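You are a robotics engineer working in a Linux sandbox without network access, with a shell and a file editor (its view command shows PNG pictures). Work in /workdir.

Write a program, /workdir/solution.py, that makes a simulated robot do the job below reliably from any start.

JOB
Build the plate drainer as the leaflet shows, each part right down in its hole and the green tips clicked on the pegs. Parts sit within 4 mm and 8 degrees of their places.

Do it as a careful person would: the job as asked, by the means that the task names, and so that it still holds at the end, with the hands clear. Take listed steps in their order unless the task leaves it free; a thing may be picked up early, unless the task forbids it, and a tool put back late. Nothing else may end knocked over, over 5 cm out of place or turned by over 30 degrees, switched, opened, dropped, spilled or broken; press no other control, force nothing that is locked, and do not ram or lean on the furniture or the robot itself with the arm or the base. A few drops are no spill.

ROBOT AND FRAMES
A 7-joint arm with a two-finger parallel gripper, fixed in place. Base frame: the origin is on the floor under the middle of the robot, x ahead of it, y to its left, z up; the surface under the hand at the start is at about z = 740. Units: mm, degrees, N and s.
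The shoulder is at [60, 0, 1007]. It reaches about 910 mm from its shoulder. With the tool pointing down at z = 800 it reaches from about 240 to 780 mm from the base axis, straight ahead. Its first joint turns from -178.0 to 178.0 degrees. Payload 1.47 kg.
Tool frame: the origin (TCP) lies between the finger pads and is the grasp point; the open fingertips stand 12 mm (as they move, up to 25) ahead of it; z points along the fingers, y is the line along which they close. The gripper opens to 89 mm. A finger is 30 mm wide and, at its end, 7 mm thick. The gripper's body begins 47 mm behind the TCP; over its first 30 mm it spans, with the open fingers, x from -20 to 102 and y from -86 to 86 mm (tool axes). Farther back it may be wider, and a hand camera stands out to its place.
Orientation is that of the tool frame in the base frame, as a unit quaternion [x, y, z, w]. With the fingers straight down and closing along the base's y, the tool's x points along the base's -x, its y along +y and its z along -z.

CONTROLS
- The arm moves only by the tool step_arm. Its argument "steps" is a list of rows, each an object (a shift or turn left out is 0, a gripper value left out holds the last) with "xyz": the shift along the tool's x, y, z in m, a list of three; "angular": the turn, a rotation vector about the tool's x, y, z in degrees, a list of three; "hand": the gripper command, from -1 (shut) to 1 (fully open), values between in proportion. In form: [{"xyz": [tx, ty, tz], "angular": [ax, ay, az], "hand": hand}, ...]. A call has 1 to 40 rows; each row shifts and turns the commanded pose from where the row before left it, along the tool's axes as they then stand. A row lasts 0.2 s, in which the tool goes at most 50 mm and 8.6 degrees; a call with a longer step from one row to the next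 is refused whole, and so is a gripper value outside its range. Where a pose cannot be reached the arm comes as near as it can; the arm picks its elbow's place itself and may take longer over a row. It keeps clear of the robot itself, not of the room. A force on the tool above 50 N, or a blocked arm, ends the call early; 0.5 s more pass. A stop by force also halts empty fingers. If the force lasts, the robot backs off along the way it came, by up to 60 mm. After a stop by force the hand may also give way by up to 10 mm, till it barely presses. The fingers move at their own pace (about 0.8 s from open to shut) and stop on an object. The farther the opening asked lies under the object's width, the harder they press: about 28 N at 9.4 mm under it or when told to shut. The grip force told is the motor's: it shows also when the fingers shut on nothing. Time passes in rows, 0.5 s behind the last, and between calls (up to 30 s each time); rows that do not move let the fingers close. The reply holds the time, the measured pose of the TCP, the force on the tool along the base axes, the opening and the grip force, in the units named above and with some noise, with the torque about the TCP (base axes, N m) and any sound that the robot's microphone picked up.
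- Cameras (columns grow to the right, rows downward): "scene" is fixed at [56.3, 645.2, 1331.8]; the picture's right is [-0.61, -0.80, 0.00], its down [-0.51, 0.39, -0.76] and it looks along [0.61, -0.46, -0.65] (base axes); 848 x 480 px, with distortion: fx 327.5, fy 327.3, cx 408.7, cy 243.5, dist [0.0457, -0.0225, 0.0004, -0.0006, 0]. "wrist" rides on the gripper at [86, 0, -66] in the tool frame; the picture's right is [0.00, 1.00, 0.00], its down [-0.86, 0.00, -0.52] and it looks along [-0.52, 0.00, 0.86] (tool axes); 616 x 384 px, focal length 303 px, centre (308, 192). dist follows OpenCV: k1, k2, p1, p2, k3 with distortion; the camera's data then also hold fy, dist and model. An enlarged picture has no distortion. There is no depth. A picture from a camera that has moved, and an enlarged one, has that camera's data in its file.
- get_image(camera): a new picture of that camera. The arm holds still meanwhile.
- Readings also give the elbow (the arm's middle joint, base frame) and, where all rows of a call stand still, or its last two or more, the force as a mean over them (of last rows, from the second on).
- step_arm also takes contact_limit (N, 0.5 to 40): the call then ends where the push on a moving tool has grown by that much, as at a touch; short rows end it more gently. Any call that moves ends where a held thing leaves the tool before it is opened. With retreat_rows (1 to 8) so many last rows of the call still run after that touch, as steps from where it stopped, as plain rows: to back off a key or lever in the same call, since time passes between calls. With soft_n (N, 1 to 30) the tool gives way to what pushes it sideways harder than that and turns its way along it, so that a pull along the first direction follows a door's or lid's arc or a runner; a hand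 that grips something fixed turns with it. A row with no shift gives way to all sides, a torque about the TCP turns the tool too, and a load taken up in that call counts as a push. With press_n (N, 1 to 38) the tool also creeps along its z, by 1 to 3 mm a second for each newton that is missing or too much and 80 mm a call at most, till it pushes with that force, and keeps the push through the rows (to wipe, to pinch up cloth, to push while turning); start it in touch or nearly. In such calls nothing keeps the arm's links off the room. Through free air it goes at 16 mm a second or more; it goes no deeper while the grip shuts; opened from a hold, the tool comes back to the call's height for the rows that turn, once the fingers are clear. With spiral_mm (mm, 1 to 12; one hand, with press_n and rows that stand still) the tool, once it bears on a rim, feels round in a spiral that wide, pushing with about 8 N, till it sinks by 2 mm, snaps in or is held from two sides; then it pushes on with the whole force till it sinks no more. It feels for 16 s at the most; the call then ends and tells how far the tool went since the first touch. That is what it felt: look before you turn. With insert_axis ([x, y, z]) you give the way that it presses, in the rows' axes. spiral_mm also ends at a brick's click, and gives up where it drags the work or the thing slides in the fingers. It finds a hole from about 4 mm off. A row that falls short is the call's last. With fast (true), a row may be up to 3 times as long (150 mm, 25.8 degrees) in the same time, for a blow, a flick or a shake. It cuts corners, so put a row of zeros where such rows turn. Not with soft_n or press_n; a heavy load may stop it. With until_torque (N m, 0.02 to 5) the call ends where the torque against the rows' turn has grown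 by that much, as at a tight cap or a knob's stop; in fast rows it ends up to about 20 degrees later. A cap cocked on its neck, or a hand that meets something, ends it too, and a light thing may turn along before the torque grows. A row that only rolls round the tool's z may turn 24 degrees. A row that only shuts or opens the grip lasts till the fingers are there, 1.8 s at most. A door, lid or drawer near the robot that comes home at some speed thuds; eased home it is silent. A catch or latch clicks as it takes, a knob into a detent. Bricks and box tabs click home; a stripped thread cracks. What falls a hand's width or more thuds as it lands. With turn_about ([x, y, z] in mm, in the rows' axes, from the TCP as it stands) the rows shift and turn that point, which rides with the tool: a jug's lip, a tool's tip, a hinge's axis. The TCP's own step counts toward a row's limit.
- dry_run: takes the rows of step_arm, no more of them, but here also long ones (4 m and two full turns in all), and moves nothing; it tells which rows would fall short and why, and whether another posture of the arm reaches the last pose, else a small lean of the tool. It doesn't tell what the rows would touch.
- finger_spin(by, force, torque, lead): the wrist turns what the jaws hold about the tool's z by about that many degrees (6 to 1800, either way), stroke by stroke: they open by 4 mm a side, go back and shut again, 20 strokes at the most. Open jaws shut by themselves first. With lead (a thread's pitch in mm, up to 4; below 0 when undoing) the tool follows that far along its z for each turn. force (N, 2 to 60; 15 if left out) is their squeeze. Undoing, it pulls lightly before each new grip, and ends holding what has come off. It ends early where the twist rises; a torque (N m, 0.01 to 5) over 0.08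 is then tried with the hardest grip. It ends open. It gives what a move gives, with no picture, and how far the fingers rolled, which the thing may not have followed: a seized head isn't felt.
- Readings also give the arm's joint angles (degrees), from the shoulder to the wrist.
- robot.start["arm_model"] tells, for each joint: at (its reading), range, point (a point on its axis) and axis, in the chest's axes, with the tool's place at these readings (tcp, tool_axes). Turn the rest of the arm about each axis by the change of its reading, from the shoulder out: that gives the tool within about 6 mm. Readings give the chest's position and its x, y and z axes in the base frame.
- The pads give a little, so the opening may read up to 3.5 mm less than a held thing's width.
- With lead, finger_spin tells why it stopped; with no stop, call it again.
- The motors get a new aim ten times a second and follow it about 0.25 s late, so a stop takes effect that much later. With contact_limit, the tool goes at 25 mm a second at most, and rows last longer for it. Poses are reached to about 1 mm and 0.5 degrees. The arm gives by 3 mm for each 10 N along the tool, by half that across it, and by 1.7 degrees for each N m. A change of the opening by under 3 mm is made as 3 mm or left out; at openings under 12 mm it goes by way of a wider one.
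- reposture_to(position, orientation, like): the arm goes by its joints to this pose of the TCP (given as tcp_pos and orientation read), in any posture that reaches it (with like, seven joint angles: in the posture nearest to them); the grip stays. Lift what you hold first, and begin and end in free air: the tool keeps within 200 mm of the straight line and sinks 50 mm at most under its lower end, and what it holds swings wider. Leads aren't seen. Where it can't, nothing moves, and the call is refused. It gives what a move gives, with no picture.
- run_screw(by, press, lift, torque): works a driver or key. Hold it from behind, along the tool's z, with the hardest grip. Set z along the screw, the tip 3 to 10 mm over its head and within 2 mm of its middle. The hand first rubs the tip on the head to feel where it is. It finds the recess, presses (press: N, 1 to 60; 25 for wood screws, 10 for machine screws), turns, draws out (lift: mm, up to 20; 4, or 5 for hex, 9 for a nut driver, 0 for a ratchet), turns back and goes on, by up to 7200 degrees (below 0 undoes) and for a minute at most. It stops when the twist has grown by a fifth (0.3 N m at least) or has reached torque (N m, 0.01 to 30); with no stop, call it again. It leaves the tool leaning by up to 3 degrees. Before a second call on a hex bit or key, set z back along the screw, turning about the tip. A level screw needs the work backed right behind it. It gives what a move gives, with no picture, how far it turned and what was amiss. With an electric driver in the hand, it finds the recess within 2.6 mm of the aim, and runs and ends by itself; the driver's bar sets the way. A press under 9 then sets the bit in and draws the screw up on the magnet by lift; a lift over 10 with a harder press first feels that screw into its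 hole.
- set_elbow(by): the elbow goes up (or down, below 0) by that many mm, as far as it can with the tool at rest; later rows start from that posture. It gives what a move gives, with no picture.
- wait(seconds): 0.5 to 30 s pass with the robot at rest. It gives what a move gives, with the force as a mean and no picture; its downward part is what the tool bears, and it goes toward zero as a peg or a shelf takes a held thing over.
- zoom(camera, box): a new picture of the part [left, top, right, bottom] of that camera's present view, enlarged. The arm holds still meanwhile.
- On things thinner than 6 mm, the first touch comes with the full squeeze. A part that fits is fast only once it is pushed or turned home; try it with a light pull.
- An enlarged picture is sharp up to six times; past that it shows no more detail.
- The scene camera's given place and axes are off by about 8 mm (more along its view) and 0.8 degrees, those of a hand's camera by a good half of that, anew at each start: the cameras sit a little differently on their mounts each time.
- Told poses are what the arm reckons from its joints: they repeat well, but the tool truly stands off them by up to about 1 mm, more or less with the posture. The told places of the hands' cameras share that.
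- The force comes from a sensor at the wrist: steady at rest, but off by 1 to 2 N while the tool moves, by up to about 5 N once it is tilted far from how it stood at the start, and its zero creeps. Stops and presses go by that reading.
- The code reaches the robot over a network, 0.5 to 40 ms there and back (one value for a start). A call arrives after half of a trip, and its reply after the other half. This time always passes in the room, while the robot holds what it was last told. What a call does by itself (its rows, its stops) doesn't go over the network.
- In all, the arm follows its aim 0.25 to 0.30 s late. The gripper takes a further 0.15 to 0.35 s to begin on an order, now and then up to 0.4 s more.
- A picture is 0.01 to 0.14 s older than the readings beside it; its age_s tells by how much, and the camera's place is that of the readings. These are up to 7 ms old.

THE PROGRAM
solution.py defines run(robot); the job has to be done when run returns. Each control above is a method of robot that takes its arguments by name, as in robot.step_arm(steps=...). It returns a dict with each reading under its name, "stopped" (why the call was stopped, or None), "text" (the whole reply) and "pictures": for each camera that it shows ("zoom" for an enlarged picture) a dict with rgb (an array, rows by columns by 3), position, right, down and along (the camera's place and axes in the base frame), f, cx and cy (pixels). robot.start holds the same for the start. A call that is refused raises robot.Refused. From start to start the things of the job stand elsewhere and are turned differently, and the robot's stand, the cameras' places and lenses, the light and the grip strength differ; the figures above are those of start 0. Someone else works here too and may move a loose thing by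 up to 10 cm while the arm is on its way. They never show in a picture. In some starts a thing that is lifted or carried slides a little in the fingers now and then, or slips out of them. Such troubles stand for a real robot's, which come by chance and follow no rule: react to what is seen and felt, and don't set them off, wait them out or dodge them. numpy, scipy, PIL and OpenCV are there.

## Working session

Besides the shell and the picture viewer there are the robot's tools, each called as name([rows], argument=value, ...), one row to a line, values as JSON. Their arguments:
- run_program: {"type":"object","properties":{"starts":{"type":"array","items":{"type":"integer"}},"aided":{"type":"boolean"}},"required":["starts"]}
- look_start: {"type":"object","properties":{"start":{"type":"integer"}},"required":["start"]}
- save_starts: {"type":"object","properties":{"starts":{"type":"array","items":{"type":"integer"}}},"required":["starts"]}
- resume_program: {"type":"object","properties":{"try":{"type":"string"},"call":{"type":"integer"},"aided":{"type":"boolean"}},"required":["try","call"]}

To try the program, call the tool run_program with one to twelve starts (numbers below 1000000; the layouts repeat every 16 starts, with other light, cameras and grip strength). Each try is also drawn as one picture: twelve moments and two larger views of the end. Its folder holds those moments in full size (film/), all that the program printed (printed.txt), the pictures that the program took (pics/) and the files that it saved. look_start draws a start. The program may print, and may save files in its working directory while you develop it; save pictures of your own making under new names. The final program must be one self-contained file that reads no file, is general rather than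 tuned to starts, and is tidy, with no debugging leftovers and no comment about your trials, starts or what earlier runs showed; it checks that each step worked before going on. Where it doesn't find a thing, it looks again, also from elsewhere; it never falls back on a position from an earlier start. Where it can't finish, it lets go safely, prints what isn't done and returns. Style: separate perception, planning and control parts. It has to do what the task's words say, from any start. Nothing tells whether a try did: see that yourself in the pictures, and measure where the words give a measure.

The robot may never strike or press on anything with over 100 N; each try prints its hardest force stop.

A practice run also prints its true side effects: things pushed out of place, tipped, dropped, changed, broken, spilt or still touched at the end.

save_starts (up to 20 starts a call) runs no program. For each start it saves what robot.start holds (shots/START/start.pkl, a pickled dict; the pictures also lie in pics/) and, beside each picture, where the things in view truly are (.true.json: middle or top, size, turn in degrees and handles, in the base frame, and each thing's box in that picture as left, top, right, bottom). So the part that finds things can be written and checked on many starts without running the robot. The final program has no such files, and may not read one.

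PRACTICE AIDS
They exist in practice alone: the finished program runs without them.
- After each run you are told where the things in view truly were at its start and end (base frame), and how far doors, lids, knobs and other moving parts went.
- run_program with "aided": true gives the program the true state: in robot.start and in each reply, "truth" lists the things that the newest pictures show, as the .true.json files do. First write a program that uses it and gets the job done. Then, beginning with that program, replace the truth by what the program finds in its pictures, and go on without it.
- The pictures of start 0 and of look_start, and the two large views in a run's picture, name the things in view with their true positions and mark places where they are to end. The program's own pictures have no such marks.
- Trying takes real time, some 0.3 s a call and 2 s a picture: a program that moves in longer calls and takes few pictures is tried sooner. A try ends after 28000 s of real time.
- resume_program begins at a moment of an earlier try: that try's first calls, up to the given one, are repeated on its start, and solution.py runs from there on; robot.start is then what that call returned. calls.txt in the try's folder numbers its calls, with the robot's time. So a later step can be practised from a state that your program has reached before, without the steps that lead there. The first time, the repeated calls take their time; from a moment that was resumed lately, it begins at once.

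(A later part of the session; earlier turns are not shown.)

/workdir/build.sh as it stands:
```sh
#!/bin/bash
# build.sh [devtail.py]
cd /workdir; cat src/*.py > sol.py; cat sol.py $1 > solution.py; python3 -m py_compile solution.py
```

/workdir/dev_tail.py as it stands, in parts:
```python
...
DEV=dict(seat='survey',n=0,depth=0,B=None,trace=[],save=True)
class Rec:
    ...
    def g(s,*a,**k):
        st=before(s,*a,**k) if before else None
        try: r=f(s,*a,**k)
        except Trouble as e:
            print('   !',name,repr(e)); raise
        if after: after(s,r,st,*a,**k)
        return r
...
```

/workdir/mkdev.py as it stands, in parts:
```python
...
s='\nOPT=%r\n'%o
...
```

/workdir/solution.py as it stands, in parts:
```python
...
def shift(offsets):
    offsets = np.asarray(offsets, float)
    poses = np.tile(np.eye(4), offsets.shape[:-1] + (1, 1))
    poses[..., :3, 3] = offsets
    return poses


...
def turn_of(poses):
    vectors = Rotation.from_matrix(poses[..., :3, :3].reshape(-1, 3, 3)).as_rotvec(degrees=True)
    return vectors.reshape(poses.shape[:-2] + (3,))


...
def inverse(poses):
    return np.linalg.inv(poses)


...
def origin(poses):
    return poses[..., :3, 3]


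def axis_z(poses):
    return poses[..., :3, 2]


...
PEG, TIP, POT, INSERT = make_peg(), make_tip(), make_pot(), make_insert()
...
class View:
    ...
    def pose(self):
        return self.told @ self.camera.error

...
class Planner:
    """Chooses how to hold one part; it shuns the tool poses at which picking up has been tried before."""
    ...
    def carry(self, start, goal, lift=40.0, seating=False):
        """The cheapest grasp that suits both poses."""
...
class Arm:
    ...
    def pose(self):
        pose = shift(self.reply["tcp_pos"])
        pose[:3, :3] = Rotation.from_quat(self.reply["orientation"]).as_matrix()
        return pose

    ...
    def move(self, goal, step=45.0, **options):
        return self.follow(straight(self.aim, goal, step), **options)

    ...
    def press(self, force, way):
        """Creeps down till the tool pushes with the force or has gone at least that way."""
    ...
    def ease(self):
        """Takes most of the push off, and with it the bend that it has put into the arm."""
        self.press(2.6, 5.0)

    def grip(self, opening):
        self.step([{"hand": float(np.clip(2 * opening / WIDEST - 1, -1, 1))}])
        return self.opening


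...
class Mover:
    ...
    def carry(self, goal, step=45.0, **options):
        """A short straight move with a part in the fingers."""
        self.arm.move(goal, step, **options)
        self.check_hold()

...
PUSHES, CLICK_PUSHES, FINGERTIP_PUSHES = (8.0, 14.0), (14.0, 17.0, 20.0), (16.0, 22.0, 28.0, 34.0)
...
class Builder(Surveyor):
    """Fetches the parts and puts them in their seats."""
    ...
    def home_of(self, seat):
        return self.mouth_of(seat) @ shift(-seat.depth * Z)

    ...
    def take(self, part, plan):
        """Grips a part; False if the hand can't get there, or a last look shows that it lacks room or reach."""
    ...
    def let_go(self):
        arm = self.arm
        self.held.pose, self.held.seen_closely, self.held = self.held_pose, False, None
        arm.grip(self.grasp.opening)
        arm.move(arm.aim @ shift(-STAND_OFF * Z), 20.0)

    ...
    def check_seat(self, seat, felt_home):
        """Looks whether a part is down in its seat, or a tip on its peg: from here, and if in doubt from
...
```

```bash
cd /workdir && cat tmp/x_back.py; sed -n 1,200p dev_tail.py | cut -c1-220; grep -n "class Planner" -A125 src/40_planning.py; grep -n "def confirm" -A30 src/60_job.py
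```

```text
DEV['skip']=[TIP]
_lift=Builder.lift_out
def _lift2(s):
    name=DEV['seat']
    if name in ('peg 2','hoop 1','hoop 4','hoop 5','hoop 7') and name not in DEV.setdefault('back',[]) and s.held.in_holder:
        DEV['back'].append(name)
        s.arm.move(shift(8*axis_z(s.held.pose))@s.arm.aim); s.arm.grip(s.grasp.opening)
        s.arm.move(shift(22*axis_z(s.held.pose))@s.arm.aim); s.arm.move(shift(20*Z)@s.arm.aim); print('DROP',name); s.arm.grip(0.0); s.check_hold()
    return _lift(s)
Builder.lift_out=_lift2


import pickle,time,traceback
from PIL import Image
np.set_printoptions(precision=2,suppress=True,linewidth=170)
DEV=dict(seat='survey',n=0,depth=0,B=None,trace=[],save=True)
class Rec:
    def __init__(s,robot): s.r=robot; s.start=robot.start; s.Refused=robot.Refused; s.n=0
    def __getattr__(s,n):
        def f(**k):
            r=getattr(s.r,n)(**k); s.n+=1; DEV['call']=s.n
            if r.get('truth') is not None and r.get('pictures'):
                T=r['truth']; T=T.get('things',T) if isinstance(T,dict) else T; DEV['truths']=DEV.get('truths',[])[-2:]+[T]
            if 'tcp_pos' in r:
                extra=[l for l in r['text'].split('\n') if l.split(':')[0] not in('stops so far','t','tcp_pos','orientation','wrist_force','mean force','torque','width','gripper_force','joint angles','elbow','chest posit
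                DEV['trace'].append((s.n,DEV['seat'],k,{a:b for a,b in r.items() if a not in('pictures','truth')}))
                if extra or r['stopped']: print('   #%d'%s.n,r['t'],extra,r['tcp_pos'],r['wrist_force'],r['width'])
            return r
        return f
def _draw(view,items):
    im=cv2.resize(view.rgb.astype(np.uint8),None,fx=2,fy=2,interpolation=cv2.INTER_CUBIC)
    for kind,pose,col in items:
        _,px,n,w=view.expect(kind.outline,pose)
        for p in px[w>0]: cv2.circle(im,(int(round(2*p[0]+.5)),int(round(2*p[1]+.5))),1,col,-1)
    return im
def _save(tag,views,items):
    DEV['n']+=1
    for i,v in enumerate(views):
        Image.fromarray(_draw(v,items)).save('o%03d_%s_%s%d.jpg'%(DEV['n'],DEV['seat'].replace(' ',''),tag,i),quality=85)
    B=DEV['B']
    pickle.dump(dict(views=[(v.rgb.astype(np.uint8),v.told,v.focal,v.centre,v.opening) for v in views],items=[(k.name,p) for k,p,c in items],tool=B.arm.pose,error=B.camera.error,white=B.camera.white,board=B.room.board,pr
def _wrap(cls,name,before=None,after=None):
    f=getattr(cls,name)
    def g(s,*a,**k):
        st=before(s,*a,**k) if before else None
        try: r=f(s,*a,**k)
        except Trouble as e:
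            print('   !',name,repr(e)); raise
        if after: after(s,r,st,*a,**k)
        return r
    setattr(cls,name,g)
NAMES={'cutlery pot':'pot','pot drain insert':'insert','peg tip':'tip','glass peg':'peg','tall plate hoop':'tall hoop','low saucer hoop':'low hoop'}
def _true(kind,pose):
    c=[x for T in DEV.get('truths',[])[-1:] for x in T if NAMES.get(x['name'])==kind.name]
    if not c: return ''
    m=place(pose,kind.middle); x=min(c,key=lambda x:length(x['centre']-m))
    return 'ERR %s tilt %d/%d'%((m-x['centre']).round().astype(int),angle_between(axis_z(pose),Z),x['tilt'])
def _inb(p): return place(inverse(DEV['B'].room.board),p)
_refine=refine
def refine(kind,views,*a,**k):
    f=_refine(kind,views,*a,**k); DEV['last']=(f,views); return f
def _seat(s,seat): DEV['seat']=seat.name; print('==',seat.name,'t',s.arm.reply['t'],'#',DEV.get('call'))
_wrap(Builder,'fill',_seat)
def _surveyed(s,r,st):
    print('board',origin(s.room.board),round(heading(s.room.board[:3,0]),2),'cam',origin(s.camera.error),turn_of(s.camera.error),{k.name:s.missing(k) for k in KIT if s.missing(k)})
    print([(p.kind.name[:3],*_inb(p.middle).round().astype(int).tolist(),round(angle_between(axis_z(p.pose),Z))) for p in s.room.parts if not p.in_holder])
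_wrap(Builder,'survey',None,_surveyed)
_wrap(Planner,'plan',lambda s,*a:time.process_time(),lambda s,r,st,*a:print('  plan %.1f lean %.0f twist %.0f grasp %d stop %s cpu %.1f'%(r.cost,angle_between(axis_z(r.tool),-Z),s.room.kinematics.twist(r.tool),s.part.kin
_confirm=Builder.confirm
def _conf(s,part):
    p0=part.pose
    try: return _confirm(s,part)
    finally:
        f,views=DEV['last']; DEV['prior']=p0; _save('pick',views,[(f.kind,f.pose,(255,0,0))])
        print('  confirm q %.2f moved'%f.quality,place(f.pose,f.kind.middle)-place(p0,f.kind.middle),'tilt %.1f'%angle_between(axis_z(f.pose),Z))
Builder.confirm=_conf
def _inhand(s,r,st,views,*a):
    d=s.in_tool@inverse(st); DEV['hand']=r; DEV['prior']=s.arm.pose@st
    if r.quality<.7 or length(origin(s.in_tool)-origin(st))>8: _save('hand',views[:1],[(r.kind,r.pose,(255,0,0))])
    print('  inhand q %.2f foot'%r.quality,origin(s.in_tool)-origin(st),'rot',turn_of(d),'w',s.arm.opening)
_wrap(Builder,'look_in_hand',lambda s,*a:s.in_tool,_inhand)
def _mouth(s,r,st,seat,views):
    f=DEV['bearer']; DEV['mouth']=r; h=DEV['hand']
    print('  mouth q %.2f'%f.quality,origin(r)-origin(st),'tilt %.1f'%angle_between(axis_z(f.pose),Z))
    _save('seat',views,[(h.kind,h.pose,(255,0,0)),(f.kind,f.pose,(0,0,255))])
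_wrap(Builder,'look_at_mouth',lambda s,seat,v:s.mouth_of(seat),_mouth)
_wrap(Builder,'fit_bearer',lambda s,*a:DEV.update(quiet=1),lambda s,r,*a:DEV.update(bearer=r,quiet=0))
def _pressed(s,r,st,force,*a,**k):
    B=DEV['B']
    if force>1.6 and B.held and 'mouth' in DEV:
        feet=lambda T:place(inverse(DEV['mouth'])@T@B.in_tool,B.held.kind.feet)
        f0,f1=feet(st[0]),feet(s.pose); ref=np.abs(B.held.kind.feet)*np.sign(f0)*(1,0,0)
        print('  press %g #%d from'%(force,DEV['call']),(f0-ref).round(1).tolist(),'to',(f1-ref).round(1).tolist(),'F',s.reply['wrist_force'],'dt %.1f'%(s.reply['t']-st[1]))
_wrap(Arm,'press',lambda s,*a,**k:(s.pose,s.reply['t']),_pressed)
_wrap(Builder,'relocate',lambda s,p:print('  relocate',p.kind.name,_inb(p.middle).round()),lambda s,r,st,p:print('  ->',s.room.parts[-1].kind.name,_inb(s.room.parts[-1].middle).round(),round(angle_between(axis_z(s.room.p
_wrap(Builder,'take',None,lambda s,r,st,*a:r or print('  take: no room'))
_wrap(Builder,'try_travel',None,lambda s,r,st,g:r or print('  NOWAY',_inb(origin(g)).round())); _wrap(Builder,'track_board',lambda s,v:s.room.board,lambda s,r,st,v:r and print('  BOARD moved',origin(inverse(st)@s.room.bo
_wrap(Builder,'follow_route',None,lambda s,r,st,g:r or print('  SHORT',origin(inverse(g)@s.arm.pose).round(),turn_of(inverse(g)@s.arm.pose).round(),s.arm.reply['joint angles']))
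_wrap(Builder,'click_with_fingertips',None,lambda s,r,st,*a:print('  fingertips',r))
_fis=fit_in_seat
def fit_in_seat(kind,views,home,*a):
    f=_fis(kind,views,home,*a)
    if DEV.get('quiet'): return f
    DEV['prior']=home; a[-1] and _save('check',views,[(kind,f.pose,(255,0,0))])
    print('  check q %.2f off'%f.quality,place(inverse(home)@f.pose,kind.middle)-kind.middle,'tilt %.1f'%angle_between(axis_z(f.pose),Z)); return f
_wrap(Builder,'hunt',lambda s,k,n:print('  hunt',k.name,_inb(n).round()))
def _fl(fits): return [(round(float(f.quality),2),*_inb(place(f.pose,f.kind.middle)).round().astype(int).tolist(),round(angle_between(axis_z(f.pose),Z)),'' if DEV['B'].is_new(f,0) else 'X') for f in fits[:3]]
_wrap(Builder,'look_from_round',None,lambda s,r,*a,**k:DEV.update(views=r))
_fw=fit_wires
def fit_wires(kind,views,*a,**k):
    f=_fw(kind,views,*a,**k); DEV['last']=(f[0],views); return f
def _askew(s,r,st,kind,views,centre,radius):
    out=[]
    for f in r:
        if all(length(place(f.pose,kind.middle)-place(o.pose,kind.middle))>15 for o in out): out.append(f)
    print('    strays',len(views),_fl(out)); DEV['prior']=(centre,radius,[(p.kind.name,p.pose) for p in s.room.parts],kind.name)
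    _save('hunt',views,[(f.kind,f.pose,(255,0,0)) for f in [f for f in r if s.is_new(f,0.45)][:1]])
_wrap(Builder,'spot_strays',None,_askew)
def _insp(s,r,st,p,*a):
    DEV['prior']=(st,0,[(q.kind.name,q.pose) for q in s.room.parts if q is not p],p.kind.name)
    print('  inspect %.2f'%r,_inb(p.middle).round(),axis_z(inverse(s.room.board)@p.pose),_true(p.kind,p.pose)); _save('inspect',DEV['views'],[(p.kind,p.pose,(255,0,0))])
_wrap(Builder,'inspect',lambda s,p,*a:p.pose,_insp)
_init=Builder.__init__
def _binit(s,robot): _init(s,robot); DEV['B']=s
Builder.__init__=_binit
_run=run
def _dump(s,seat):
    R=s.room
    pickle.dump(dict(board=R.board,level=R.table_level,parts=[(p.kind.name,p.pose,p.seat and p.seat.name) for p in R.parts],supports=[(x.pose,x.low,x.high) for x in R.supports],fixtures=[(x.pose,x.low,x.high) for x in R.
_wrap(Builder,'fill',_dump)
def run(robot):
    t=time.process_time()
    import sys,io
    out=sys.stdout; sys.stdout=buf=io.StringIO()
    try: _run(Rec(robot))
    except Exception: print(traceback.format_exc()[-1500:])
    sys.stdout=out; open('log.txt','w').write(buf.getvalue())
    L=buf.getvalue().split('\n'); print(*[l[:130] for l in L if not l.startswith(('  ','==','board','[','DROP'))][-4:],DEV['seat'],{w:sum(w in l for l in L) for w in('relocate','SHORT','no room','fingertips','press 4 ','
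    print('cpu %.0f'%(time.process_time()-t),'calls',DEV.get('call'))
    pickle.dump(DEV['trace'],open('trace.pkl','wb'))
_wrap(Planner,'drag',None,lambda s,r,st:print('  drag',None if r is None else (_inb(place(r[0],(-15,0,25))).round(),angle_between(axis_z(r[0]),-Z).round(),(r[1]@s.room.board[:3,:3]).round())))
361:class Planner:
362-    """Chooses how to hold one part; it shuns the tool poses at which picking up has been tried before."""
363-
364-    def __init__(self, room, part, tried=()):
365-        self.room, self.part, self.tried, self.known = room, part, tried, {}
366-
367-    def hold(self, pose, grasp, lift=40.0, least=0.8):
368-        """The cheapest way to have the part at that pose in this grasp, lift included."""
369-        key = (pose.tobytes(), grasp)
370-        if key not in self.known:
371-            room, kind = self.room, self.part.kind
372-            tools = pose @ kind.spins @ grasp.pose
373-            ways = np.stack([tools, tools @ shift(-35 * Z), tools @ shift(-STAND_OFF * Z), shift(lift * Z) @ tools], 1)
374-            costs = room.costs(ways, grasp.opening, self.part, least)
375-            for tool in self.tried:
376-                miss = inverse(tool) @ tools
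377-                costs += 3.0 * ((length(origin(miss)) < 12) & (length(turn_of(miss)) < 25))
378-            for foot in place(pose, kind.feet) + (lift - LOOK_GAP) * Z:
379-                costs += 1.0 * room.hides(foot, ways[:, 3], self.part)
380-            if kind is TIP:
381-                costs += 3.0 * room.hides(place(pose, kind.middle), ways[:, 2], self.part)
382-            self.known[key] = Plan(costs.min(), grasp, tools[costs.argmin()])
383-        return self.known[key]
384-
385-    def carry(self, start, goal, lift=40.0, seating=False):
386-        """The cheapest grasp that suits both poses."""
387-        best = Plan()
388-        for grasp in self.part.kind.grasps:
389-            cost = grasp.cost + seating * grasp.poor_view
390-            if cost < best.cost:
391-                pick = self.hold(start, grasp)
392-                if cost + pick.cost < best.cost:
393-                    cost += pick.cost + self.hold(goal, grasp, lift).cost
394-                    best = Plan(cost, grasp, pick.tool) if cost < best.cost else best
395-        return best
396-
397-    def free_spots(self, roomy):
398-        """A few places on the mat or beyond its ends: in easy reach, and if possible so many mm clear all round."""
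399-        room, mat = self.room, self.room.supports[0]
400-        spots = place(mat.pose, lattice(span(-120, 120, 12), span(-600, 600, 12), [0]))
401-        spots[:, 2] = room.level_at(spots)
402-        spots = spots[spots[:, 2] < mat.pose[2, 3] + 1]
403-        reach = length((spots - room.kinematics.shoulder)[:, :2])
404-        costs = (abs(reach - 500) / 100 + length(spots - self.part.middle) / 600
405-                 + np.maximum(0, roomy - room.roominess(spots, self.part)) / 10)
406-        for _ in range(5):
407-            spot = spots[costs.argmin()]
408-            costs[length(spots - spot) < 110] = np.inf
409-            yield spot
410-
411-    def resting_on(self, spot, poses):
412-        """The poses, shifted to rest with their lowest point on the spot, as far as it has room for them."""
413-        kind = self.part.kind
414-        for pose in poses:
415-            lowest = (place(pose, kind.balls[:, :3])[:, 2] - kind.balls[:, 3]).min()
416-            pose = shift(spot - (*place(pose, kind.middle)[:2], lowest)) @ pose
417-            if (self.room.roominess(place(pose, kind.balls[:, :3]), self.part) > kind.balls[:, 3] + 3).all():
418-                yield pose
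419-
420-    def asides(self, pose):
421-        """Poses on free spots for a part that hangs at that pose, and may topple when it is let go."""
422-        for spot in self.free_spots(self.part.kind.height):
423-            yield from self.resting_on(spot, turn(Z, (0, 60, -60, 120, -120)) @ pose)
424-
425-    def plan(self, home, lift):
426-        part, kind = self.part, self.part.kind
427-        best = self.carry(part.pose, home, lift, seating=True)
428-        if best.grasp is None and all(np.isinf(self.hold(part.pose, grasp).cost) for grasp in kind.grasps):
429-            return best
430-        stances = [kind.standing] * (kind not in HELD_UPRIGHT) + list(turn(Z, np.arange(0, 360, 45)) @ kind.lying)
431-        for index, spot in enumerate(self.free_spots(kind.size + 5)):
432-            if best.cost < (2.5 if index else 1) * AWKWARD:
433-                break
434-            for stopover in self.resting_on(spot, stances):
435-                cost = self.carry(stopover, home, lift, seating=True).cost
436-                if cost < best.cost - AWKWARD / 2:
437-                    # Fingers that reach under a thin part have to let go of it a little above the mat.
438-                    stopover = shift((0, 0, 0 if kind.round else 9)) @ stopover
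439-                    first = self.carry(part.pose, stopover)
440-                    if cost + first.cost < best.cost:
441-                        best, first.stopover = first, stopover
442-                        best.cost += cost
443-        # Wherever it topples from a free spot, it will be easier to take than here.
444-        for stopover in self.asides(part.pose) if best.grasp is None else ():
445-            best = self.carry(part.pose, stopover)
446-            if best.grasp:
447-                best.stopover, best.cost = stopover, best.cost + LAST_RESORT
448-                break
449-        return best
450-
451-    def drag(self):
452-        """A tool pose that has the shut fingertips on the part, just past a high point of it, and the shift
453-        that draws it farthest toward the arm; or None."""
454-        room, balls = self.room, self.part.balls()
455-        inward = unit((room.kinematics.shoulder - self.part.middle) * (1, 1, 0))
456-        yaws, tilts = lattice((-25, 0, 25), (15, 30, 45, 58)).T
457-        hands = turn(Z, heading(-inward) + yaws) @ DOWN @ turn(Y, tilts) @ shift((PAD_HALF, 0, -fingertip(0.0)))
458-        tops = balls[:, :3] + np.outer(balls[:, 3], Z) - 5 * inward
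459-        tools = (shift(tops)[:, None] @ hands).reshape(-1, 4, 4)
460-        costs = room.costs(shift(np.outer((4, LOOK_GAP), Z)) @ tools[:, None], 0.0)
461-        costs += np.repeat(length((tops - self.part.middle)[:, :2]) / 8 - tops[:, 2], len(hands))
462-        ways = np.outer((90, 60, 30), inward) @ np.swapaxes(turn(Z, span(-60, 60, 15))[:, :3, :3], 1, 2)
463-        best = np.argsort(costs)[:8]
464-        for way in sorted(ways.reshape(-1, 3), key=lambda way: -way @ inward):
465-            path = shift(span(0.2, 1, 0.1)[:, None] * way + 4 * Z)
466-            centres = place(path, balls[:, :3])
467-            if room.from_edge(centres).min() > 40 and room.ball_clearance(centres, balls[:, 3], self.part).min() > 0:
468-                for tool in tools[best[np.isfinite(costs[best])]]:
469-                    if room.hand_clearance(path @ tool, 0.0, self.part).min() > 1:
470-                        return tool, way
471-        return None
472-
473-
226:    def confirm(self, part):
227-        """Takes a last look at a part from where the hand is, and at the hoops that lean beside it."""
228-        views = [self.camera.look_at(part.balls()[:, :3], 20.0)]
229-        self.follow_leans(views, part.middle, 55, part)
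230-        if part.kind.wire and not part.in_holder:
231-            fit = fit_wires(part.kind, self.unexplained(views, part), part.pose[None], (1, 1, 0, 0, 0, 0.5))[0]
232-        else:
233-            fit = (fit_in_holder if part.in_holder else fit_at_rest)(part.kind, views, part.pose)
234-        if fit.quality < FAIR_FIT or not fit.views:
235-            raise Lost(part)
236-        part.pose = fit.pose
237-
238-
```

```bash
cd /workdir && cat > tmp/x_lean.py <<'E'

DEV['skip']=[PEG,TIP]
_save=lambda *a:None
def _stand(s,seat):
    part,home=seat.part,s.home_of(seat); rows=[]
    lean=lambda:turn_of(inverse(home)@part.pose)[0]
    rng=np.random.default_rng(1); kind=part.kind; grasps=kind.grasps
    roll=lambda g:abs(np.degrees(np.arcsin(axis_z(g.pose)[1])))
    for v in ''.join(''.join(rng.permutation(list('ABCE'))) for _ in range(9)):
        before=lean()
        part.pose = shift((home[2, 3] - part.pose[2, 3]) * Z) @ part.pose
        if v=='E': kind.grasps=[g for g in grasps if roll(g)<12 and g.rod is X]
        plan = Planner(s.room, part).carry(part.pose, home); kind.grasps=grasps
        with suppress(Lost):
            if plan.grasp: s.take(part, plan)
        if not s.held: rows.append((v,'no')); continue
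        s.carry(home @ shift((0, 0, 1.0 if v=='B' else 0.5)) @ inverse(s.in_tool), 3.0)
        if v!='B':
            s.arm.press(PUSHES[0], 3.0); s.arm.ease()
        if v in 'CE':
            s.arm.move(shift(2.1*Z)@s.arm.aim)
        H=inverse(home)@s.held_pose; F=(np.array(s.arm.reply['wrist_force'])-s.arm.unloaded*Z)@home[:3,:3]; tz=axis_z(inverse(home)@s.arm.pose)
        s.let_go(); ok=s.check_seat(seat,True)
        print('LEAN',v,'before %.1f after %.1f'%(before,lean()),'foot',origin(inverse(home)@part.pose).round(1),'held',origin(H).round(1),'%.1f'%turn_of(H)[0],'F',F.round(1),'toolz',tz.round(2),ok)
    return True
Builder.stand_upright=_stand
E
python3 mkdev.py upto=hoop1 extra=tmp/x_lean.py && python3 -m py_compile solution.py
```

```text
(no output)
```

run_program(starts=[241,228])

```text
start 241: the program ran to its end; ended at 593 s after 478 calls; force stops 0; side effects: none; picture: runs/061_start241/film.png
truly, at the start (base frame, mm): tall plate hoop middle [-13.0, 777.0, 804.0], turned -45.0 degrees; tall plate hoop middle [34.0, 730.0, 804.0], turned -45.0 degrees; tall plate hoop middle [57.0, 707.0, 804.0], turned -45.0 degrees; tall plate hoop middle [104.0, 660.0, 804.0], turned -45.0 degrees; low saucer hoop middle [13.0, 751.0, 788.0], turned -45.0 degrees; low saucer hoop middle [83.0, 681.0, 788.0], turned -45.0 degrees; low saucer hoop middle [129.0, 634.0, 788.0], turned -45.0 degrees; glass peg middle [407.0, 293.0, 807.0], turned -45.0 degrees; glass peg middle [446.0, 254.0, 807.0], turned -45.0 degrees; glass peg middle [486.0, 214.0, 807.0], turned -45.0 degrees; glass peg middle [525.0, 175.0, 807.0], turned -45.0 degrees; cutlery pot middle [607.0, 363.0, 797.0], turned 128.0 degrees; pot drain insert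 middle [547.0, 286.0, 809.0], turned -134.0 degrees; peg tip middle [273.0, 294.0, 761.0], turned 113.0 degrees; peg tip middle [349.0, 175.0, 761.0], turned -77.0 degrees; peg tip middle [457.0, 200.0, 761.0], turned -60.0 degrees
truly, at the end (base frame, mm): tall plate hoop middle [-15.0, 779.0, 804.0], turned -45.0 degrees; tall plate hoop middle [31.0, 733.0, 804.0], turned -45.0 degrees; tall plate hoop middle [55.0, 709.0, 804.0], turned -45.0 degrees; tall plate hoop middle [158.0, 565.0, 812.0], turned -45.0 degrees; low saucer hoop middle [13.0, 751.0, 788.0], turned -45.0 degrees; low saucer hoop middle [83.0, 681.0, 788.0], turned -45.0 degrees; low saucer hoop middle [130.0, 634.0, 788.0], turned -45.0 degrees; glass peg middle [407.0, 294.0, 807.0], turned -45.0 degrees; glass peg middle [446.0, 254.0, 807.0], turned -45.0 degrees; glass peg middle [486.0, 214.0, 807.0], turned -45.0 degrees; glass peg middle [525.0, 175.0, 807.0], turned -45.0 degrees; cutlery pot middle [607.0, 364.0, 797.0], turned 128.0 degrees; pot drain insert middle [547.0, 286.0, 809.0], turned -134.0 degrees; peg tip middle [273.0, 294.0, 761.0], turned 113.0 degrees; peg tip middle [349.0, 175.0, 761.0], turned -77.0 degrees; peg tip middle [458.0, 200.0, 761.0], turned -60.0 degrees
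LEAN E before 0.3 after -4.4 foot [-0.  -0.9  0. ] held [-0.1  1.3 -0.2] 0.2 F [-0.1  0.9 -0.1] toolz [ 0.   -0.17 -0.99] True LEAN C before -4.4 after 2.6 foot [ 0.1  0.4 -0. ] held [ 1.6 -1.5 -0.5] -0.2 F [-0.4  0.8  0.8] toolz [-0.    0.34 -0.94] True The plate drainer is built.  hoop 1 {'press 4 ': 1, 'check q': 74}
cpu 43 calls 478

start 228: the program ran to its end; ended at 599 s after 484 calls; force stops 0; side effects: none; picture: runs/061_start228/film.png
truly, at the start (base frame, mm): tall plate hoop middle [93.0, 671.0, 804.0], turned -45.0 degrees; tall plate hoop middle [140.0, 624.0, 804.0], turned -45.0 degrees; tall plate hoop middle [163.0, 601.0, 804.0], turned -45.0 degrees; tall plate hoop middle [210.0, 554.0, 804.0], turned -45.0 degrees; low saucer hoop middle [119.0, 645.0, 788.0], turned -45.0 degrees; low saucer hoop middle [189.0, 575.0, 788.0], turned -45.0 degrees; low saucer hoop middle [235.0, 528.0, 788.0], turned -45.0 degrees; glass peg middle [513.0, 187.0, 807.0], turned -45.0 degrees; glass peg middle [552.0, 148.0, 807.0], turned -45.0 degrees; glass peg middle [592.0, 108.0, 807.0], turned -45.0 degrees; glass peg middle [631.0, 69.0, 807.0], turned -45.0 degrees; cutlery pot middle [592.0, 261.0, 797.0], turned 106.0 degrees; pot drain insert middle [720.0, 246.0, 809.0], turned -57.0 degrees; peg tip middle [398.0, 101.0, 751.0], turned 157.0 degrees; peg tip middle [499.0, 107.0, 761.0], turned -98.0 degrees; peg tip middle [501.0, -4.0, 749.0], turned -53.0 degrees
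truly, at the end (base frame, mm): tall plate hoop middle [91.0, 673.0, 804.0], turned -45.0 degrees; tall plate hoop middle [137.0, 627.0, 804.0], turned -45.0 degrees; tall plate hoop middle [161.0, 603.0, 804.0], turned -45.0 degrees; tall plate hoop middle [261.0, 461.0, 812.0], turned -45.0 degrees; low saucer hoop middle [119.0, 645.0, 788.0], turned -45.0 degrees; low saucer hoop middle [189.0, 575.0, 788.0], turned -45.0 degrees; low saucer hoop middle [236.0, 528.0, 788.0], turned -45.0 degrees; glass peg middle [513.0, 187.0, 807.0], turned -45.0 degrees; glass peg middle [552.0, 148.0, 807.0], turned -45.0 degrees; glass peg middle [592.0, 108.0, 807.0], turned -45.0 degrees; glass peg middle [632.0, 69.0, 807.0], turned -45.0 degrees; cutlery pot middle [592.0, 261.0, 797.0], turned 106.0 degrees; pot drain insert middle [720.0, 246.0, 809.0], turned -57.0 degrees; peg tip middle [398.0, 101.0, 751.0], turned 157.0 degrees; peg tip middle [499.0, 108.0, 761.0], turned -98.0 degrees; peg tip middle [501.0, -4.0, 749.0], turned -53.0 degrees
LEAN E before -2.3 after -2.1 foot [-0.1 -0.3 -0. ] held [0.5 0.2 0.1] -0.1 F [0.6 0.5 0.3] toolz [-0.   -0.18 -0.98] True LEAN C before -2.1 after -1.6 foot [ 0. -0.  0.] held [-0.4  1.   0.1] 0.1 F [ 1.3  0.9 -0.6] toolz [-0.01 -0.34 -0.94] True The plate drainer is built.  hoop 1 {'press 4 ': 1, 'check q': 74}
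cpu 44 calls 484
```

```bash
cd /workdir && cp tmp/final_060.py solution.py; for s in 241 228; do grep LEAN runs/061_start$s/log.txt | cut -c6- | sort -s -k1,1; echo; done
```

```text
A before -0.3 after 0.1 foot [ 0.1 -0.4  0. ] held [0.1 2.  0. ] 0.3 F [-1.6  0.3  2.9] toolz [ 0.   -0.34 -0.94] True
A before 0.3 after -1.6 foot [ 0.2 -0.4  0. ] held [0.7 0.7 0.1] -0.1 F [-0.1  0.3  2.9] toolz [ 0.   -0.34 -0.94] True
A before -4.5 after 0.0 foot [ 0.2  0.3 -0. ] held [ 1.4  0.7 -0.5] 0.2 F [-1.   0.8  2.6] toolz [ 0.    0.34 -0.94] True
A before -1.3 after 0.2 foot [ 0.4 -0.1  0. ] held [ 0.2  0.9 -0.1] 0.1 F [-0.1  0.6  2.6] toolz [-0.   -0.34 -0.94] True
A before 0.1 after -2.5 foot [ 0.1 -0.4  0. ] held [0.9 0.9 0.1] 0.4 F [0.5 0.9 2.4] toolz [ 0.01 -0.34 -0.94] True
A before 3.9 after -1.7 foot [ 0.2 -0.5  0. ] held [-0.2  0.8 -0.3] 0.2 F [-0.7  0.6  4.6] toolz [-0.   -0.34 -0.94] True
A before -4.4 after 0.0 foot [-0.2  0.1 -0. ] held [ 1.6  0.6 -0.7] 0.1 F [0.8 1.3 2.6] toolz [ 0.    0.34 -0.94] True
A before 2.7 after -1.9 foot [ 0.4 -0.6  0. ] held [ 0.3  1.6 -0.1] 0.3 F [-0.5  0.6  3.4] toolz [-0.   -0.34 -0.94] True
A before 3.3 after 0.3 foot [ 0.6 -0.3  0. ] held [0.6 0.8 0.1] 0.1 F [-0.5  0.9  2.5] toolz [-0.   -0.34 -0.94] True
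B before 0.1 after 4.1 foot [-0.  -0.1  0. ] held [ 0.1 -0.3  0.5] -0.1 F [0.1 0.1 0.1] toolz [-0.   -0.34 -0.94] True
B before -3.2 after 0.2 foot [0.3 0.1 0. ] held [-0.1 -0.9  1.2] -0.3 F [-1.6  0.4  0.3] toolz [-0.   -0.35 -0.94] True
B before 0.0 after 3.3 foot [ 0.3 -0.2  0. ] held [ 0.4 -0.5  0.6] -0.2 F [-0.7  0.4 -0.2] toolz [-0.   -0.35 -0.94] True
B before -2.4 after -1.3 foot [ 0.2 -0.4  0. ] held [ 0.1 -0.4  1.1] -0.1 F [-0.1  0.7  0.1] toolz [ 0.   -0.34 -0.94] True
B before 0.2 after 0.1 foot [ 0.2 -0.2  0. ] held [-0.3 -0.5  0.8] -0.1 F [-0.2 -0.2  0. ] toolz [-0.   -0.34 -0.94] True
B before 0.3 after 3.9 foot [-0.1  0.1  0. ] held [-0.3 -0.4  0.9] -0.0 F [-0.5  0.1  0.3] toolz [-0.   -0.34 -0.94] True
B before 0.0 after 0.0 foot [ 0.4 -0.5  0. ] held [-0.8 -0.8  0.2] -0.2 F [-0.5  0.4 -0.6] toolz [-0.01 -0.35 -0.94] True
B before -3.7 after -1.6 foot [-0.1 -0.2  0. ] held [-0.2  0.4  0.9] -0.0 F [-0.6  0.6 -0.7] toolz [-0.   -0.34 -0.94] True
B before -1.9 after 3.3 foot [ 0.2 -0.   0. ] held [-0.1 -0.   0.7] -0.1 F [-0.2  1.1 -0.6] toolz [-0.   -0.34 -0.94] True
C before 4.1 after 2.4 foot [ 0.2 -0.4  0. ] held [-0.5  0.6 -0.3] -0.0 F [-0.3  0.4  0.4] toolz [-0.   -0.34 -0.94] True
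C before -1.6 after -3.2 foot [-0.  -0.6 -0. ] held [-0.8 -0.3 -0.8] -0.3 F [-0.5  0.4 -0.2] toolz [-0.   -0.35 -0.94] True
C before 3.3 after -3.1 foot [ 0.2 -0.6 -0. ] held [-0.1 -0.2 -0. ] -0.1 F [-0.5  0.5  0.2] toolz [ 0.   -0.34 -0.94] True
C before -3.1 after 2.0 foot [-0.  -0.2  0. ] held [-0.4 -0.5  0.7] -0.1 F [-0.4  0.8  0. ] toolz [ 0.   -0.34 -0.94] True
C before -2.5 after -2.4 foot [-0.  -0.3  0. ] held [-0.1  0.9 -0.3] 0.1 F [-0.6  0.6 -0.2] toolz [ 0.   -0.34 -0.94] True
C before 0.2 after -4.3 foot [ 0.3 -1.   0. ] held [0.1 0.2 0. ] -0.1 F [-0.3  1.   0.1] toolz [ 0.   -0.34 -0.94] True
C before 0.0 after -3.7 foot [-0.  -0.5  0. ] held [-0.5  0.5 -0.1] -0.1 F [-0.2  0.8  0.9] toolz [-0.   -0.34 -0.94] True
C before -2.7 after 2.7 foot [ 0.3 -0.3  0. ] held [-0.6 -0.5  0.1] 0.1 F [-0.4  0.2 -0.4] toolz [-0.   -0.34 -0.94] True
C before -4.4 after 2.6 foot [ 0.1  0.4 -0. ] held [ 1.6 -1.5 -0.5] -0.2 F [-0.4  0.8  0.8] toolz [-0.    0.34 -0.94] True
E before 2.4 after 0.4 foot [ 0.1 -0.2  0. ] held [-0.6  0.1  0.9] 0.1 F [-1.6  0.4 -0.8] toolz [-0.   -0.17 -0.98] True
E before 0.4 after 0.3 foot [ 0.3 -0.3  0. ] held [0.7 0.3 0. ] 0.1 F [-1.1  0.7  0.2] toolz [-0.   -0.17 -0.99] True
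E before 0.2 after -4.5 foot [ 0.  -0.9  0. ] held [-0.   0.8 -0.1] 0.2 F [-0.5  0.8 -0.3] toolz [ 0.   -0.17 -0.99] True
E before 2.0 after -2.4 foot [-0.  -0.4  0. ] held [-0.5  0.2 -0.1] 0.0 F [-0.4  0.4  0.9] toolz [-0.   -0.17 -0.98] True
E before -2.4 after 0.3 foot [-0.  -0.6 -0. ] held [ 0.7  0.9 -0. ] 0.2 F [-0.1  0.7  0.3] toolz [ 0.01 -0.17 -0.99] True
E before -1.7 after 0.2 foot [ 0.2 -0.5 -0. ] held [-0.4 -0.   0.4] -0.0 F [-0.5  1.2 -0.7] toolz [-0.01 -0.17 -0.98] True
E before -4.3 after -4.4 foot [ 0.2 -1.1  0. ] held [-1.4  0.7 -0.1] 0.1 F [-0.2  1.2 -0.2] toolz [-0.01 -0.17 -0.99] True
E before -1.6 after -2.7 foot [ 0.1 -0.7 -0. ] held [ 0.3 -0.3 -0. ] 0.0 F [-0.2  0.6  0.2] toolz [ 0.   -0.17 -0.98] True
E before 0.3 after -4.4 foot [-0.  -0.9  0. ] held [-0.1  1.3 -0.2] 0.2 F [-0.1  0.9 -0.1] toolz [ 0.   -0.17 -0.99] True

A before -0.0 after -0.1 foot [ 0.2 -0.3 -0. ] held [ 0.7  0.4 -0.2] -0.0 F [0.4 1.1 2.3] toolz [ 0.   -0.34 -0.94] True
A before -2.5 after -1.6 foot [ 0.2 -0.4 -0. ] held [ 0.5 -0.1  0.1] -0.1 F [0.6 1.3 2.7] toolz [ 0.   -0.34 -0.94] True
A before -0.0 after -2.1 foot [-0.2 -0.5 -0. ] held [-0.4  0.7 -0.2] 0.1 F [0.6 1.2 2.4] toolz [-0.   -0.34 -0.94] True
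A before -0.1 after -0.1 foot [ 0.3 -0.6 -0. ] held [0.2 0.3 0. ] 0.2 F [0.4 1.3 2.6] toolz [-0.   -0.34 -0.94] True
A before -0.1 after -1.6 foot [ 0.1 -0.3 -0. ] held [ 0.7  0.6 -0.3] -0.0 F [1.6 0.8 2.6] toolz [ 0.   -0.34 -0.94] True
A before 2.0 after -2.4 foot [ 0.3 -0.5 -0. ] held [ 0.1  1.2 -0.3] 0.2 F [-0.4  1.   4. ] toolz [-0.   -0.34 -0.94] True
A before 3.0 after -0.1 foot [ 0.2 -0.4 -0. ] held [ 0.6 -1.  -0.3] -0.2 F [0.6 0.4 2.6] toolz [ 0.   -0.35 -0.94] True
A before -1.8 after 0.2 foot [ 0.5 -0.5 -0. ] held [ 0.1 -0.  -0.2] -0.1 F [1.7 0.7 2.7] toolz [ 0.   -0.34 -0.94] True
A before 0.1 after -2.3 foot [ 0.  -0.3 -0. ] held [ 0.7  0.7 -0.1] 0.1 F [1.6 0.8 2.4] toolz [ 0.   -0.34 -0.94] True
B before -0.1 after -0.1 foot [ 0.1 -0.6 -0. ] held [-0.   0.4  1.9] 0.2 F [ 1.6  1.6 -0.5] toolz [ 0.   -0.34 -0.94] True
B before 2.7 after -0.2 foot [-0.1 -0.7 -0. ] held [0.1 0.2 0.7] -0.1 F [ 1.4  0.7 -0.1] toolz [ 0.   -0.34 -0.94] True
B before -2.1 after 1.7 foot [ 0.1 -0.3 -2. ] held [-0.1 -0.5  1. ] -0.2 F [1.3 0.8 0.1] toolz [ 0.   -0.35 -0.94] True
B before -0.0 after -0.1 foot [-0.  -0.4 -0. ] held [ 0.1 -1.   1.2] -0.3 F [1.1 0.4 0. ] toolz [-0.   -0.35 -0.94] True
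B before -0.1 after -0.1 foot [ 0.1 -0.5 -0. ] held [-0.3 -0.3  1.3] 0.0 F [ 0.1  1.1 -0.6] toolz [ 0.   -0.34 -0.94] True
B before 0.0 after 2.0 foot [-0.2 -0.1 -0. ] held [0.  0.1 0.8] 0.0 F [ 1.2 -0.1 -0.5] toolz [-0.   -0.34 -0.94] True
B before -0.1 after -0.0 foot [ 0.2 -0.4 -0. ] held [-1.1 -0.3  0.5] -0.1 F [1.3 0.7 0. ] toolz [-0.   -0.34 -0.94] True
B before -0.1 after 1.9 foot [-0.2 -0.1 -0. ] held [0.2 0.1 0.9] -0.1 F [ 0.9  0.2 -0.4] toolz [ 0.   -0.34 -0.94] True
B before 0.2 after 0.1 foot [-0.1 -0.  -0. ] held [ 0.1 -0.4  0.6] -0.2 F [ 1.3  0.6 -0.5] toolz [-0.   -0.35 -0.94] True
C before -0.1 after 1.4 foot [ 0.  -0.4 -0. ] held [-0.  -0.1  0.2] 0.1 F [ 1.2  0.8 -0.2] toolz [-0.   -0.34 -0.94] True
C before -1.6 after 2.7 foot [ 0.3 -0.4 -0. ] held [-0.3  0.3  0.1] -0.2 F [ 1.4  0.7 -0.3] toolz [-0.   -0.34 -0.94] True
C before 1.7 after 0.0 foot [ 0.3 -0.5 -0. ] held [ 0.7 -0.1  0.5] 0.1 F [1.2 0.9 0.2] toolz [ 0.   -0.34 -0.94] True
C before 0.0 after -1.8 foot [-0.1 -0.4 -0. ] held [-0.8 -0.3  0.4] -0.1 F [ 0.9  1.  -0.3] toolz [-0.   -0.34 -0.94] True
C before -1.6 after 1.4 foot [ 0.3 -0.4 -0. ] held [-0.1 -0.4  0.5] -0.0 F [ 1.2  0.8 -0.2] toolz [-0.   -0.34 -0.94] True
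C before -3.0 after -1.7 foot [ 0.3 -0.6 -0. ] held [ 0.6 -0.1 -0. ] -0.2 F [1.  0.4 0.1] toolz [ 0.   -0.35 -0.94] True
C before -0.0 after -0.1 foot [ 0.1 -0.4 -0. ] held [-0.2  0.2  0.3] 0.0 F [ 0.9  0.8 -0.6] toolz [-0.   -0.34 -0.94] True
C before -3.7 after -1.8 foot [ 0.3 -0.7 -0. ] held [ 0.7  0.1 -0.1] -0.2 F [0.7 0.4 0.4] toolz [-0.   -0.35 -0.94] True
C before -2.1 after -1.6 foot [ 0. -0.  0.] held [-0.4  1.   0.1] 0.1 F [ 1.3  0.9 -0.6] toolz [-0.01 -0.34 -0.94] True
E before 1.4 after 0.1 foot [-0.3  0.  -0. ] held [ 0.4 -0.5  0.4] 0.1 F [1.3 0.8 0.2] toolz [ 0.   -0.17 -0.99] True
E before 0.1 after -2.5 foot [-0.2 -0.2  0. ] held [-0.2  0.7  0.2] 0.3 F [0.9 0.9 0.8] toolz [-0.   -0.17 -0.99] True
E before -0.2 after -0.0 foot [-0.  -0.1 -0. ] held [-0.4 -0.5  0.5] -0.1 F [ 0.8  0.8 -0.2] toolz [-0.   -0.18 -0.98] True
E before -1.8 after -0.0 foot [ 0.  -0.3 -0. ] held [0.7 0.6 0.1] 0.2 F [ 0.8  0.4 -0.2] toolz [ 0.   -0.17 -0.99] True
E before 1.4 after 0.0 foot [-0.1 -0.1 -0. ] held [ 0.4 -0.1  0.4] 0.0 F [0.6 0.3 0. ] toolz [ 0.   -0.17 -0.98] True
E before -2.4 after -3.0 foot [-0.1 -0.6  0. ] held [0.6 0.7 0.1] 0.2 F [ 1.4  1.  -0.3] toolz [ 0.   -0.17 -0.99] True
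E before -1.7 after 3.0 foot [-0.1  0.2  0. ] held [ 0.3 -0.8  0.4] -0.1 F [0.7 0.4 0. ] toolz [-0.   -0.18 -0.98] True
E before 1.9 after -3.7 foot [ 0.  -0.5 -0. ] held [0.1 0.4 0.5] 0.2 F [ 0.9  0.8 -0.2] toolz [ 0.   -0.17 -0.99] True
E before -2.3 after -2.1 foot [-0.1 -0.3 -0. ] held [0.5 0.2 0.1] -0.1 F [0.6 0.5 0.3] toolz [-0.   -0.18 -0.98] True
```

```bash
cd /workdir && python3 - <<'E'
s=open('tmp/x_lean.py').read()
s=s.replace("list('ABCE'))) for _ in range(9)","list('DFG'))) for _ in range(9)")
s=s.replace("1.0 if v=='B' else","1.0 if v=='G' else").replace("if v!='B':","if v!='G':")
s=s.replace("        s.let_go();","        w=s.arm.grip({'D':7.5,'F':9.0,'G':8.2}[v]); s.let_go();").replace("tz.round(2),ok)","tz.round(2),ok,w)")
open('tmp/x_lean2.py','w').write(s)
E
python3 mkdev.py upto=hoop1 extra=tmp/x_lean2.py && python3 -m py_compile solution.py
```

```text
(no output)
```

run_program(starts=[241,228])

```text
start 241: the program ran to its end; ended at 470 s after 381 calls; force stops 0; side effects: none; picture: runs/062_start241/film.png
truly, at the start (base frame, mm): tall plate hoop middle [-13.0, 777.0, 804.0], turned -45.0 degrees; tall plate hoop middle [34.0, 730.0, 804.0], turned -45.0 degrees; tall plate hoop middle [57.0, 707.0, 804.0], turned -45.0 degrees; tall plate hoop middle [104.0, 660.0, 804.0], turned -45.0 degrees; low saucer hoop middle [13.0, 751.0, 788.0], turned -45.0 degrees; low saucer hoop middle [83.0, 681.0, 788.0], turned -45.0 degrees; low saucer hoop middle [129.0, 634.0, 788.0], turned -45.0 degrees; glass peg middle [407.0, 293.0, 807.0], turned -45.0 degrees; glass peg middle [446.0, 254.0, 807.0], turned -45.0 degrees; glass peg middle [486.0, 214.0, 807.0], turned -45.0 degrees; glass peg middle [525.0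, 175.0, 807.0], turned -45.0 degrees; cutlery pot middle [607.0, 363.0, 797.0], turned 128.0 degrees; pot drain insert middle [547.0, 286.0, 809.0], turned -134.0 degrees; peg tip middle [273.0, 294.0, 761.0], turned 113.0 degrees; peg tip middle [349.0, 175.0, 761.0], turned -77.0 degrees; peg tip middle [457.0, 200.0, 761.0], turned -60.0 degrees
truly, at the end (base frame, mm): tall plate hoop middle [-15.0, 779.0, 804.0], turned -45.0 degrees; tall plate hoop middle [31.0, 733.0, 804.0], turned -45.0 degrees; tall plate hoop middle [55.0, 709.0, 804.0], turned -45.0 degrees; tall plate hoop middle [156.0, 566.0, 812.0], turned -45.0 degrees; low saucer hoop middle [13.0, 751.0, 788.0], turned -45.0 degrees; low saucer hoop middle [83.0, 681.0, 788.0], turned -45.0 degrees; low saucer hoop middle [130.0, 634.0, 788.0], turned -45.0 degrees; glass peg middle [407.0, 294.0, 807.0], turned -45.0 degrees; glass peg middle [446.0, 254.0, 807.0], turned -45.0 degrees; glass peg middle [486.0, 214.0, 807.0], turned -45.0 degrees; glass peg middle [525.0, 175.0, 807.0], turned -45.0 degrees; cutlery pot middle [607.0, 364.0, 797.0], turned 128.0 degrees; pot drain insert middle [547.0, 286.0, 809.0], turned -134.0 degrees; peg tip middle [273.0, 294.0, 761.0], turned 113.0 degrees; peg tip middle [349.0, 175.0, 761.0], turned -77.0 degrees; peg tip middle [458.0, 200.0, 761.0], turned -60.0 degrees
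LEAN D before -1.6 after -1.9 foot [ 0.2 -0.7  0. ] held [-0.2  0.5 -0.3] -0.1 F [-1.9  1.1  2.8] toolz [ 0.   -0.34 -0.94] True 8 LEAN G before -1.9 after 0.3 foot [ 0.3 -0.4  0. ] held [-0.2  0.3  1.7] -0.1 F [-0.1  0.8 -0.8] toolz [ 0.   -0.34 -0.94] True 8. The plate drainer is built.  hoop 1 {'press 4 ': 1, 'check q': 56}
cpu 24 calls 381

start 228: the program ran to its end; ended at 474 s after 387 calls; force stops 0; side effects: none; picture: runs/062_start228/film.png
truly, at the start (base frame, mm): tall plate hoop middle [93.0, 671.0, 804.0], turned -45.0 degrees; tall plate hoop middle [140.0, 624.0, 804.0], turned -45.0 degrees; tall plate hoop middle [163.0, 601.0, 804.0], turned -45.0 degrees; tall plate hoop middle [210.0, 554.0, 804.0], turned -45.0 degrees; low saucer hoop middle [119.0, 645.0, 788.0], turned -45.0 degrees; low saucer hoop middle [189.0, 575.0, 788.0], turned -45.0 degrees; low saucer hoop middle [235.0, 528.0, 788.0], turned -45.0 degrees; glass peg middle [513.0, 187.0, 807.0], turned -45.0 degrees; glass peg middle [552.0, 148.0, 807.0], turned -45.0 degrees; glass peg middle [592.0, 108.0, 807.0], turned -45.0 degrees; glass peg middle [631.0, 69.0, 807.0], turned -45.0 degrees; cutlery pot middle [592.0, 261.0, 797.0], turned 106.0 degrees; pot drain insert middle [720.0, 246.0, 809.0], turned -57.0 degrees; peg tip middle [398.0, 101.0, 751.0], turned 157.0 degrees; peg tip middle [499.0, 107.0, 761.0], turned -98.0 degrees; peg tip middle [501.0, -4.0, 749.0], turned -53.0 degrees
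truly, at the end (base frame, mm): tall plate hoop middle [91.0, 673.0, 804.0], turned -45.0 degrees; tall plate hoop middle [137.0, 627.0, 804.0], turned -45.0 degrees; tall plate hoop middle [161.0, 603.0, 804.0], turned -45.0 degrees; tall plate hoop middle [263.0, 459.0, 812.0], turned -45.0 degrees; low saucer hoop middle [119.0, 645.0, 788.0], turned -45.0 degrees; low saucer hoop middle [189.0, 575.0, 788.0], turned -45.0 degrees; low saucer hoop middle [236.0, 528.0, 788.0], turned -45.0 degrees; glass peg middle [513.0, 187.0, 807.0], turned -45.0 degrees; glass peg middle [552.0, 148.0, 807.0], turned -45.0 degrees; glass peg middle [592.0, 108.0, 807.0], turned -45.0 degrees; glass peg middle [632.0, 69.0, 807.0], turned -45.0 degrees; cutlery pot middle [592.0, 261.0, 797.0], turned 106.0 degrees; pot drain insert middle [720.0, 246.0, 809.0], turned -57.0 degrees; peg tip middle [398.0, 101.0, 751.0], turned 157.0 degrees; peg tip middle [499.0, 108.0, 761.0], turned -98.0 degrees; peg tip middle [501.0, -4.0, 749.0], turned -53.0 degrees
LEAN D before -1.2 after -1.8 foot [ 0.3 -0.3 -0. ] held [ 0.9  1.  -0. ] 0.1 F [-0.6  0.7  3.4] toolz [ 0.   -0.34 -0.94] True 7. LEAN G before -1.8 after 2.5 foot [ 0.1 -0.2 -0. ] held [-0.1  0.   0.8] -0.3 F [ 0.9  0.4 -0.4] toolz [-0.   -0.35 -0.94] True 7. The plate drainer is built.  hoop 1 {'press 4 ': 1, 'check q': 56}
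cpu 24 calls 387
```

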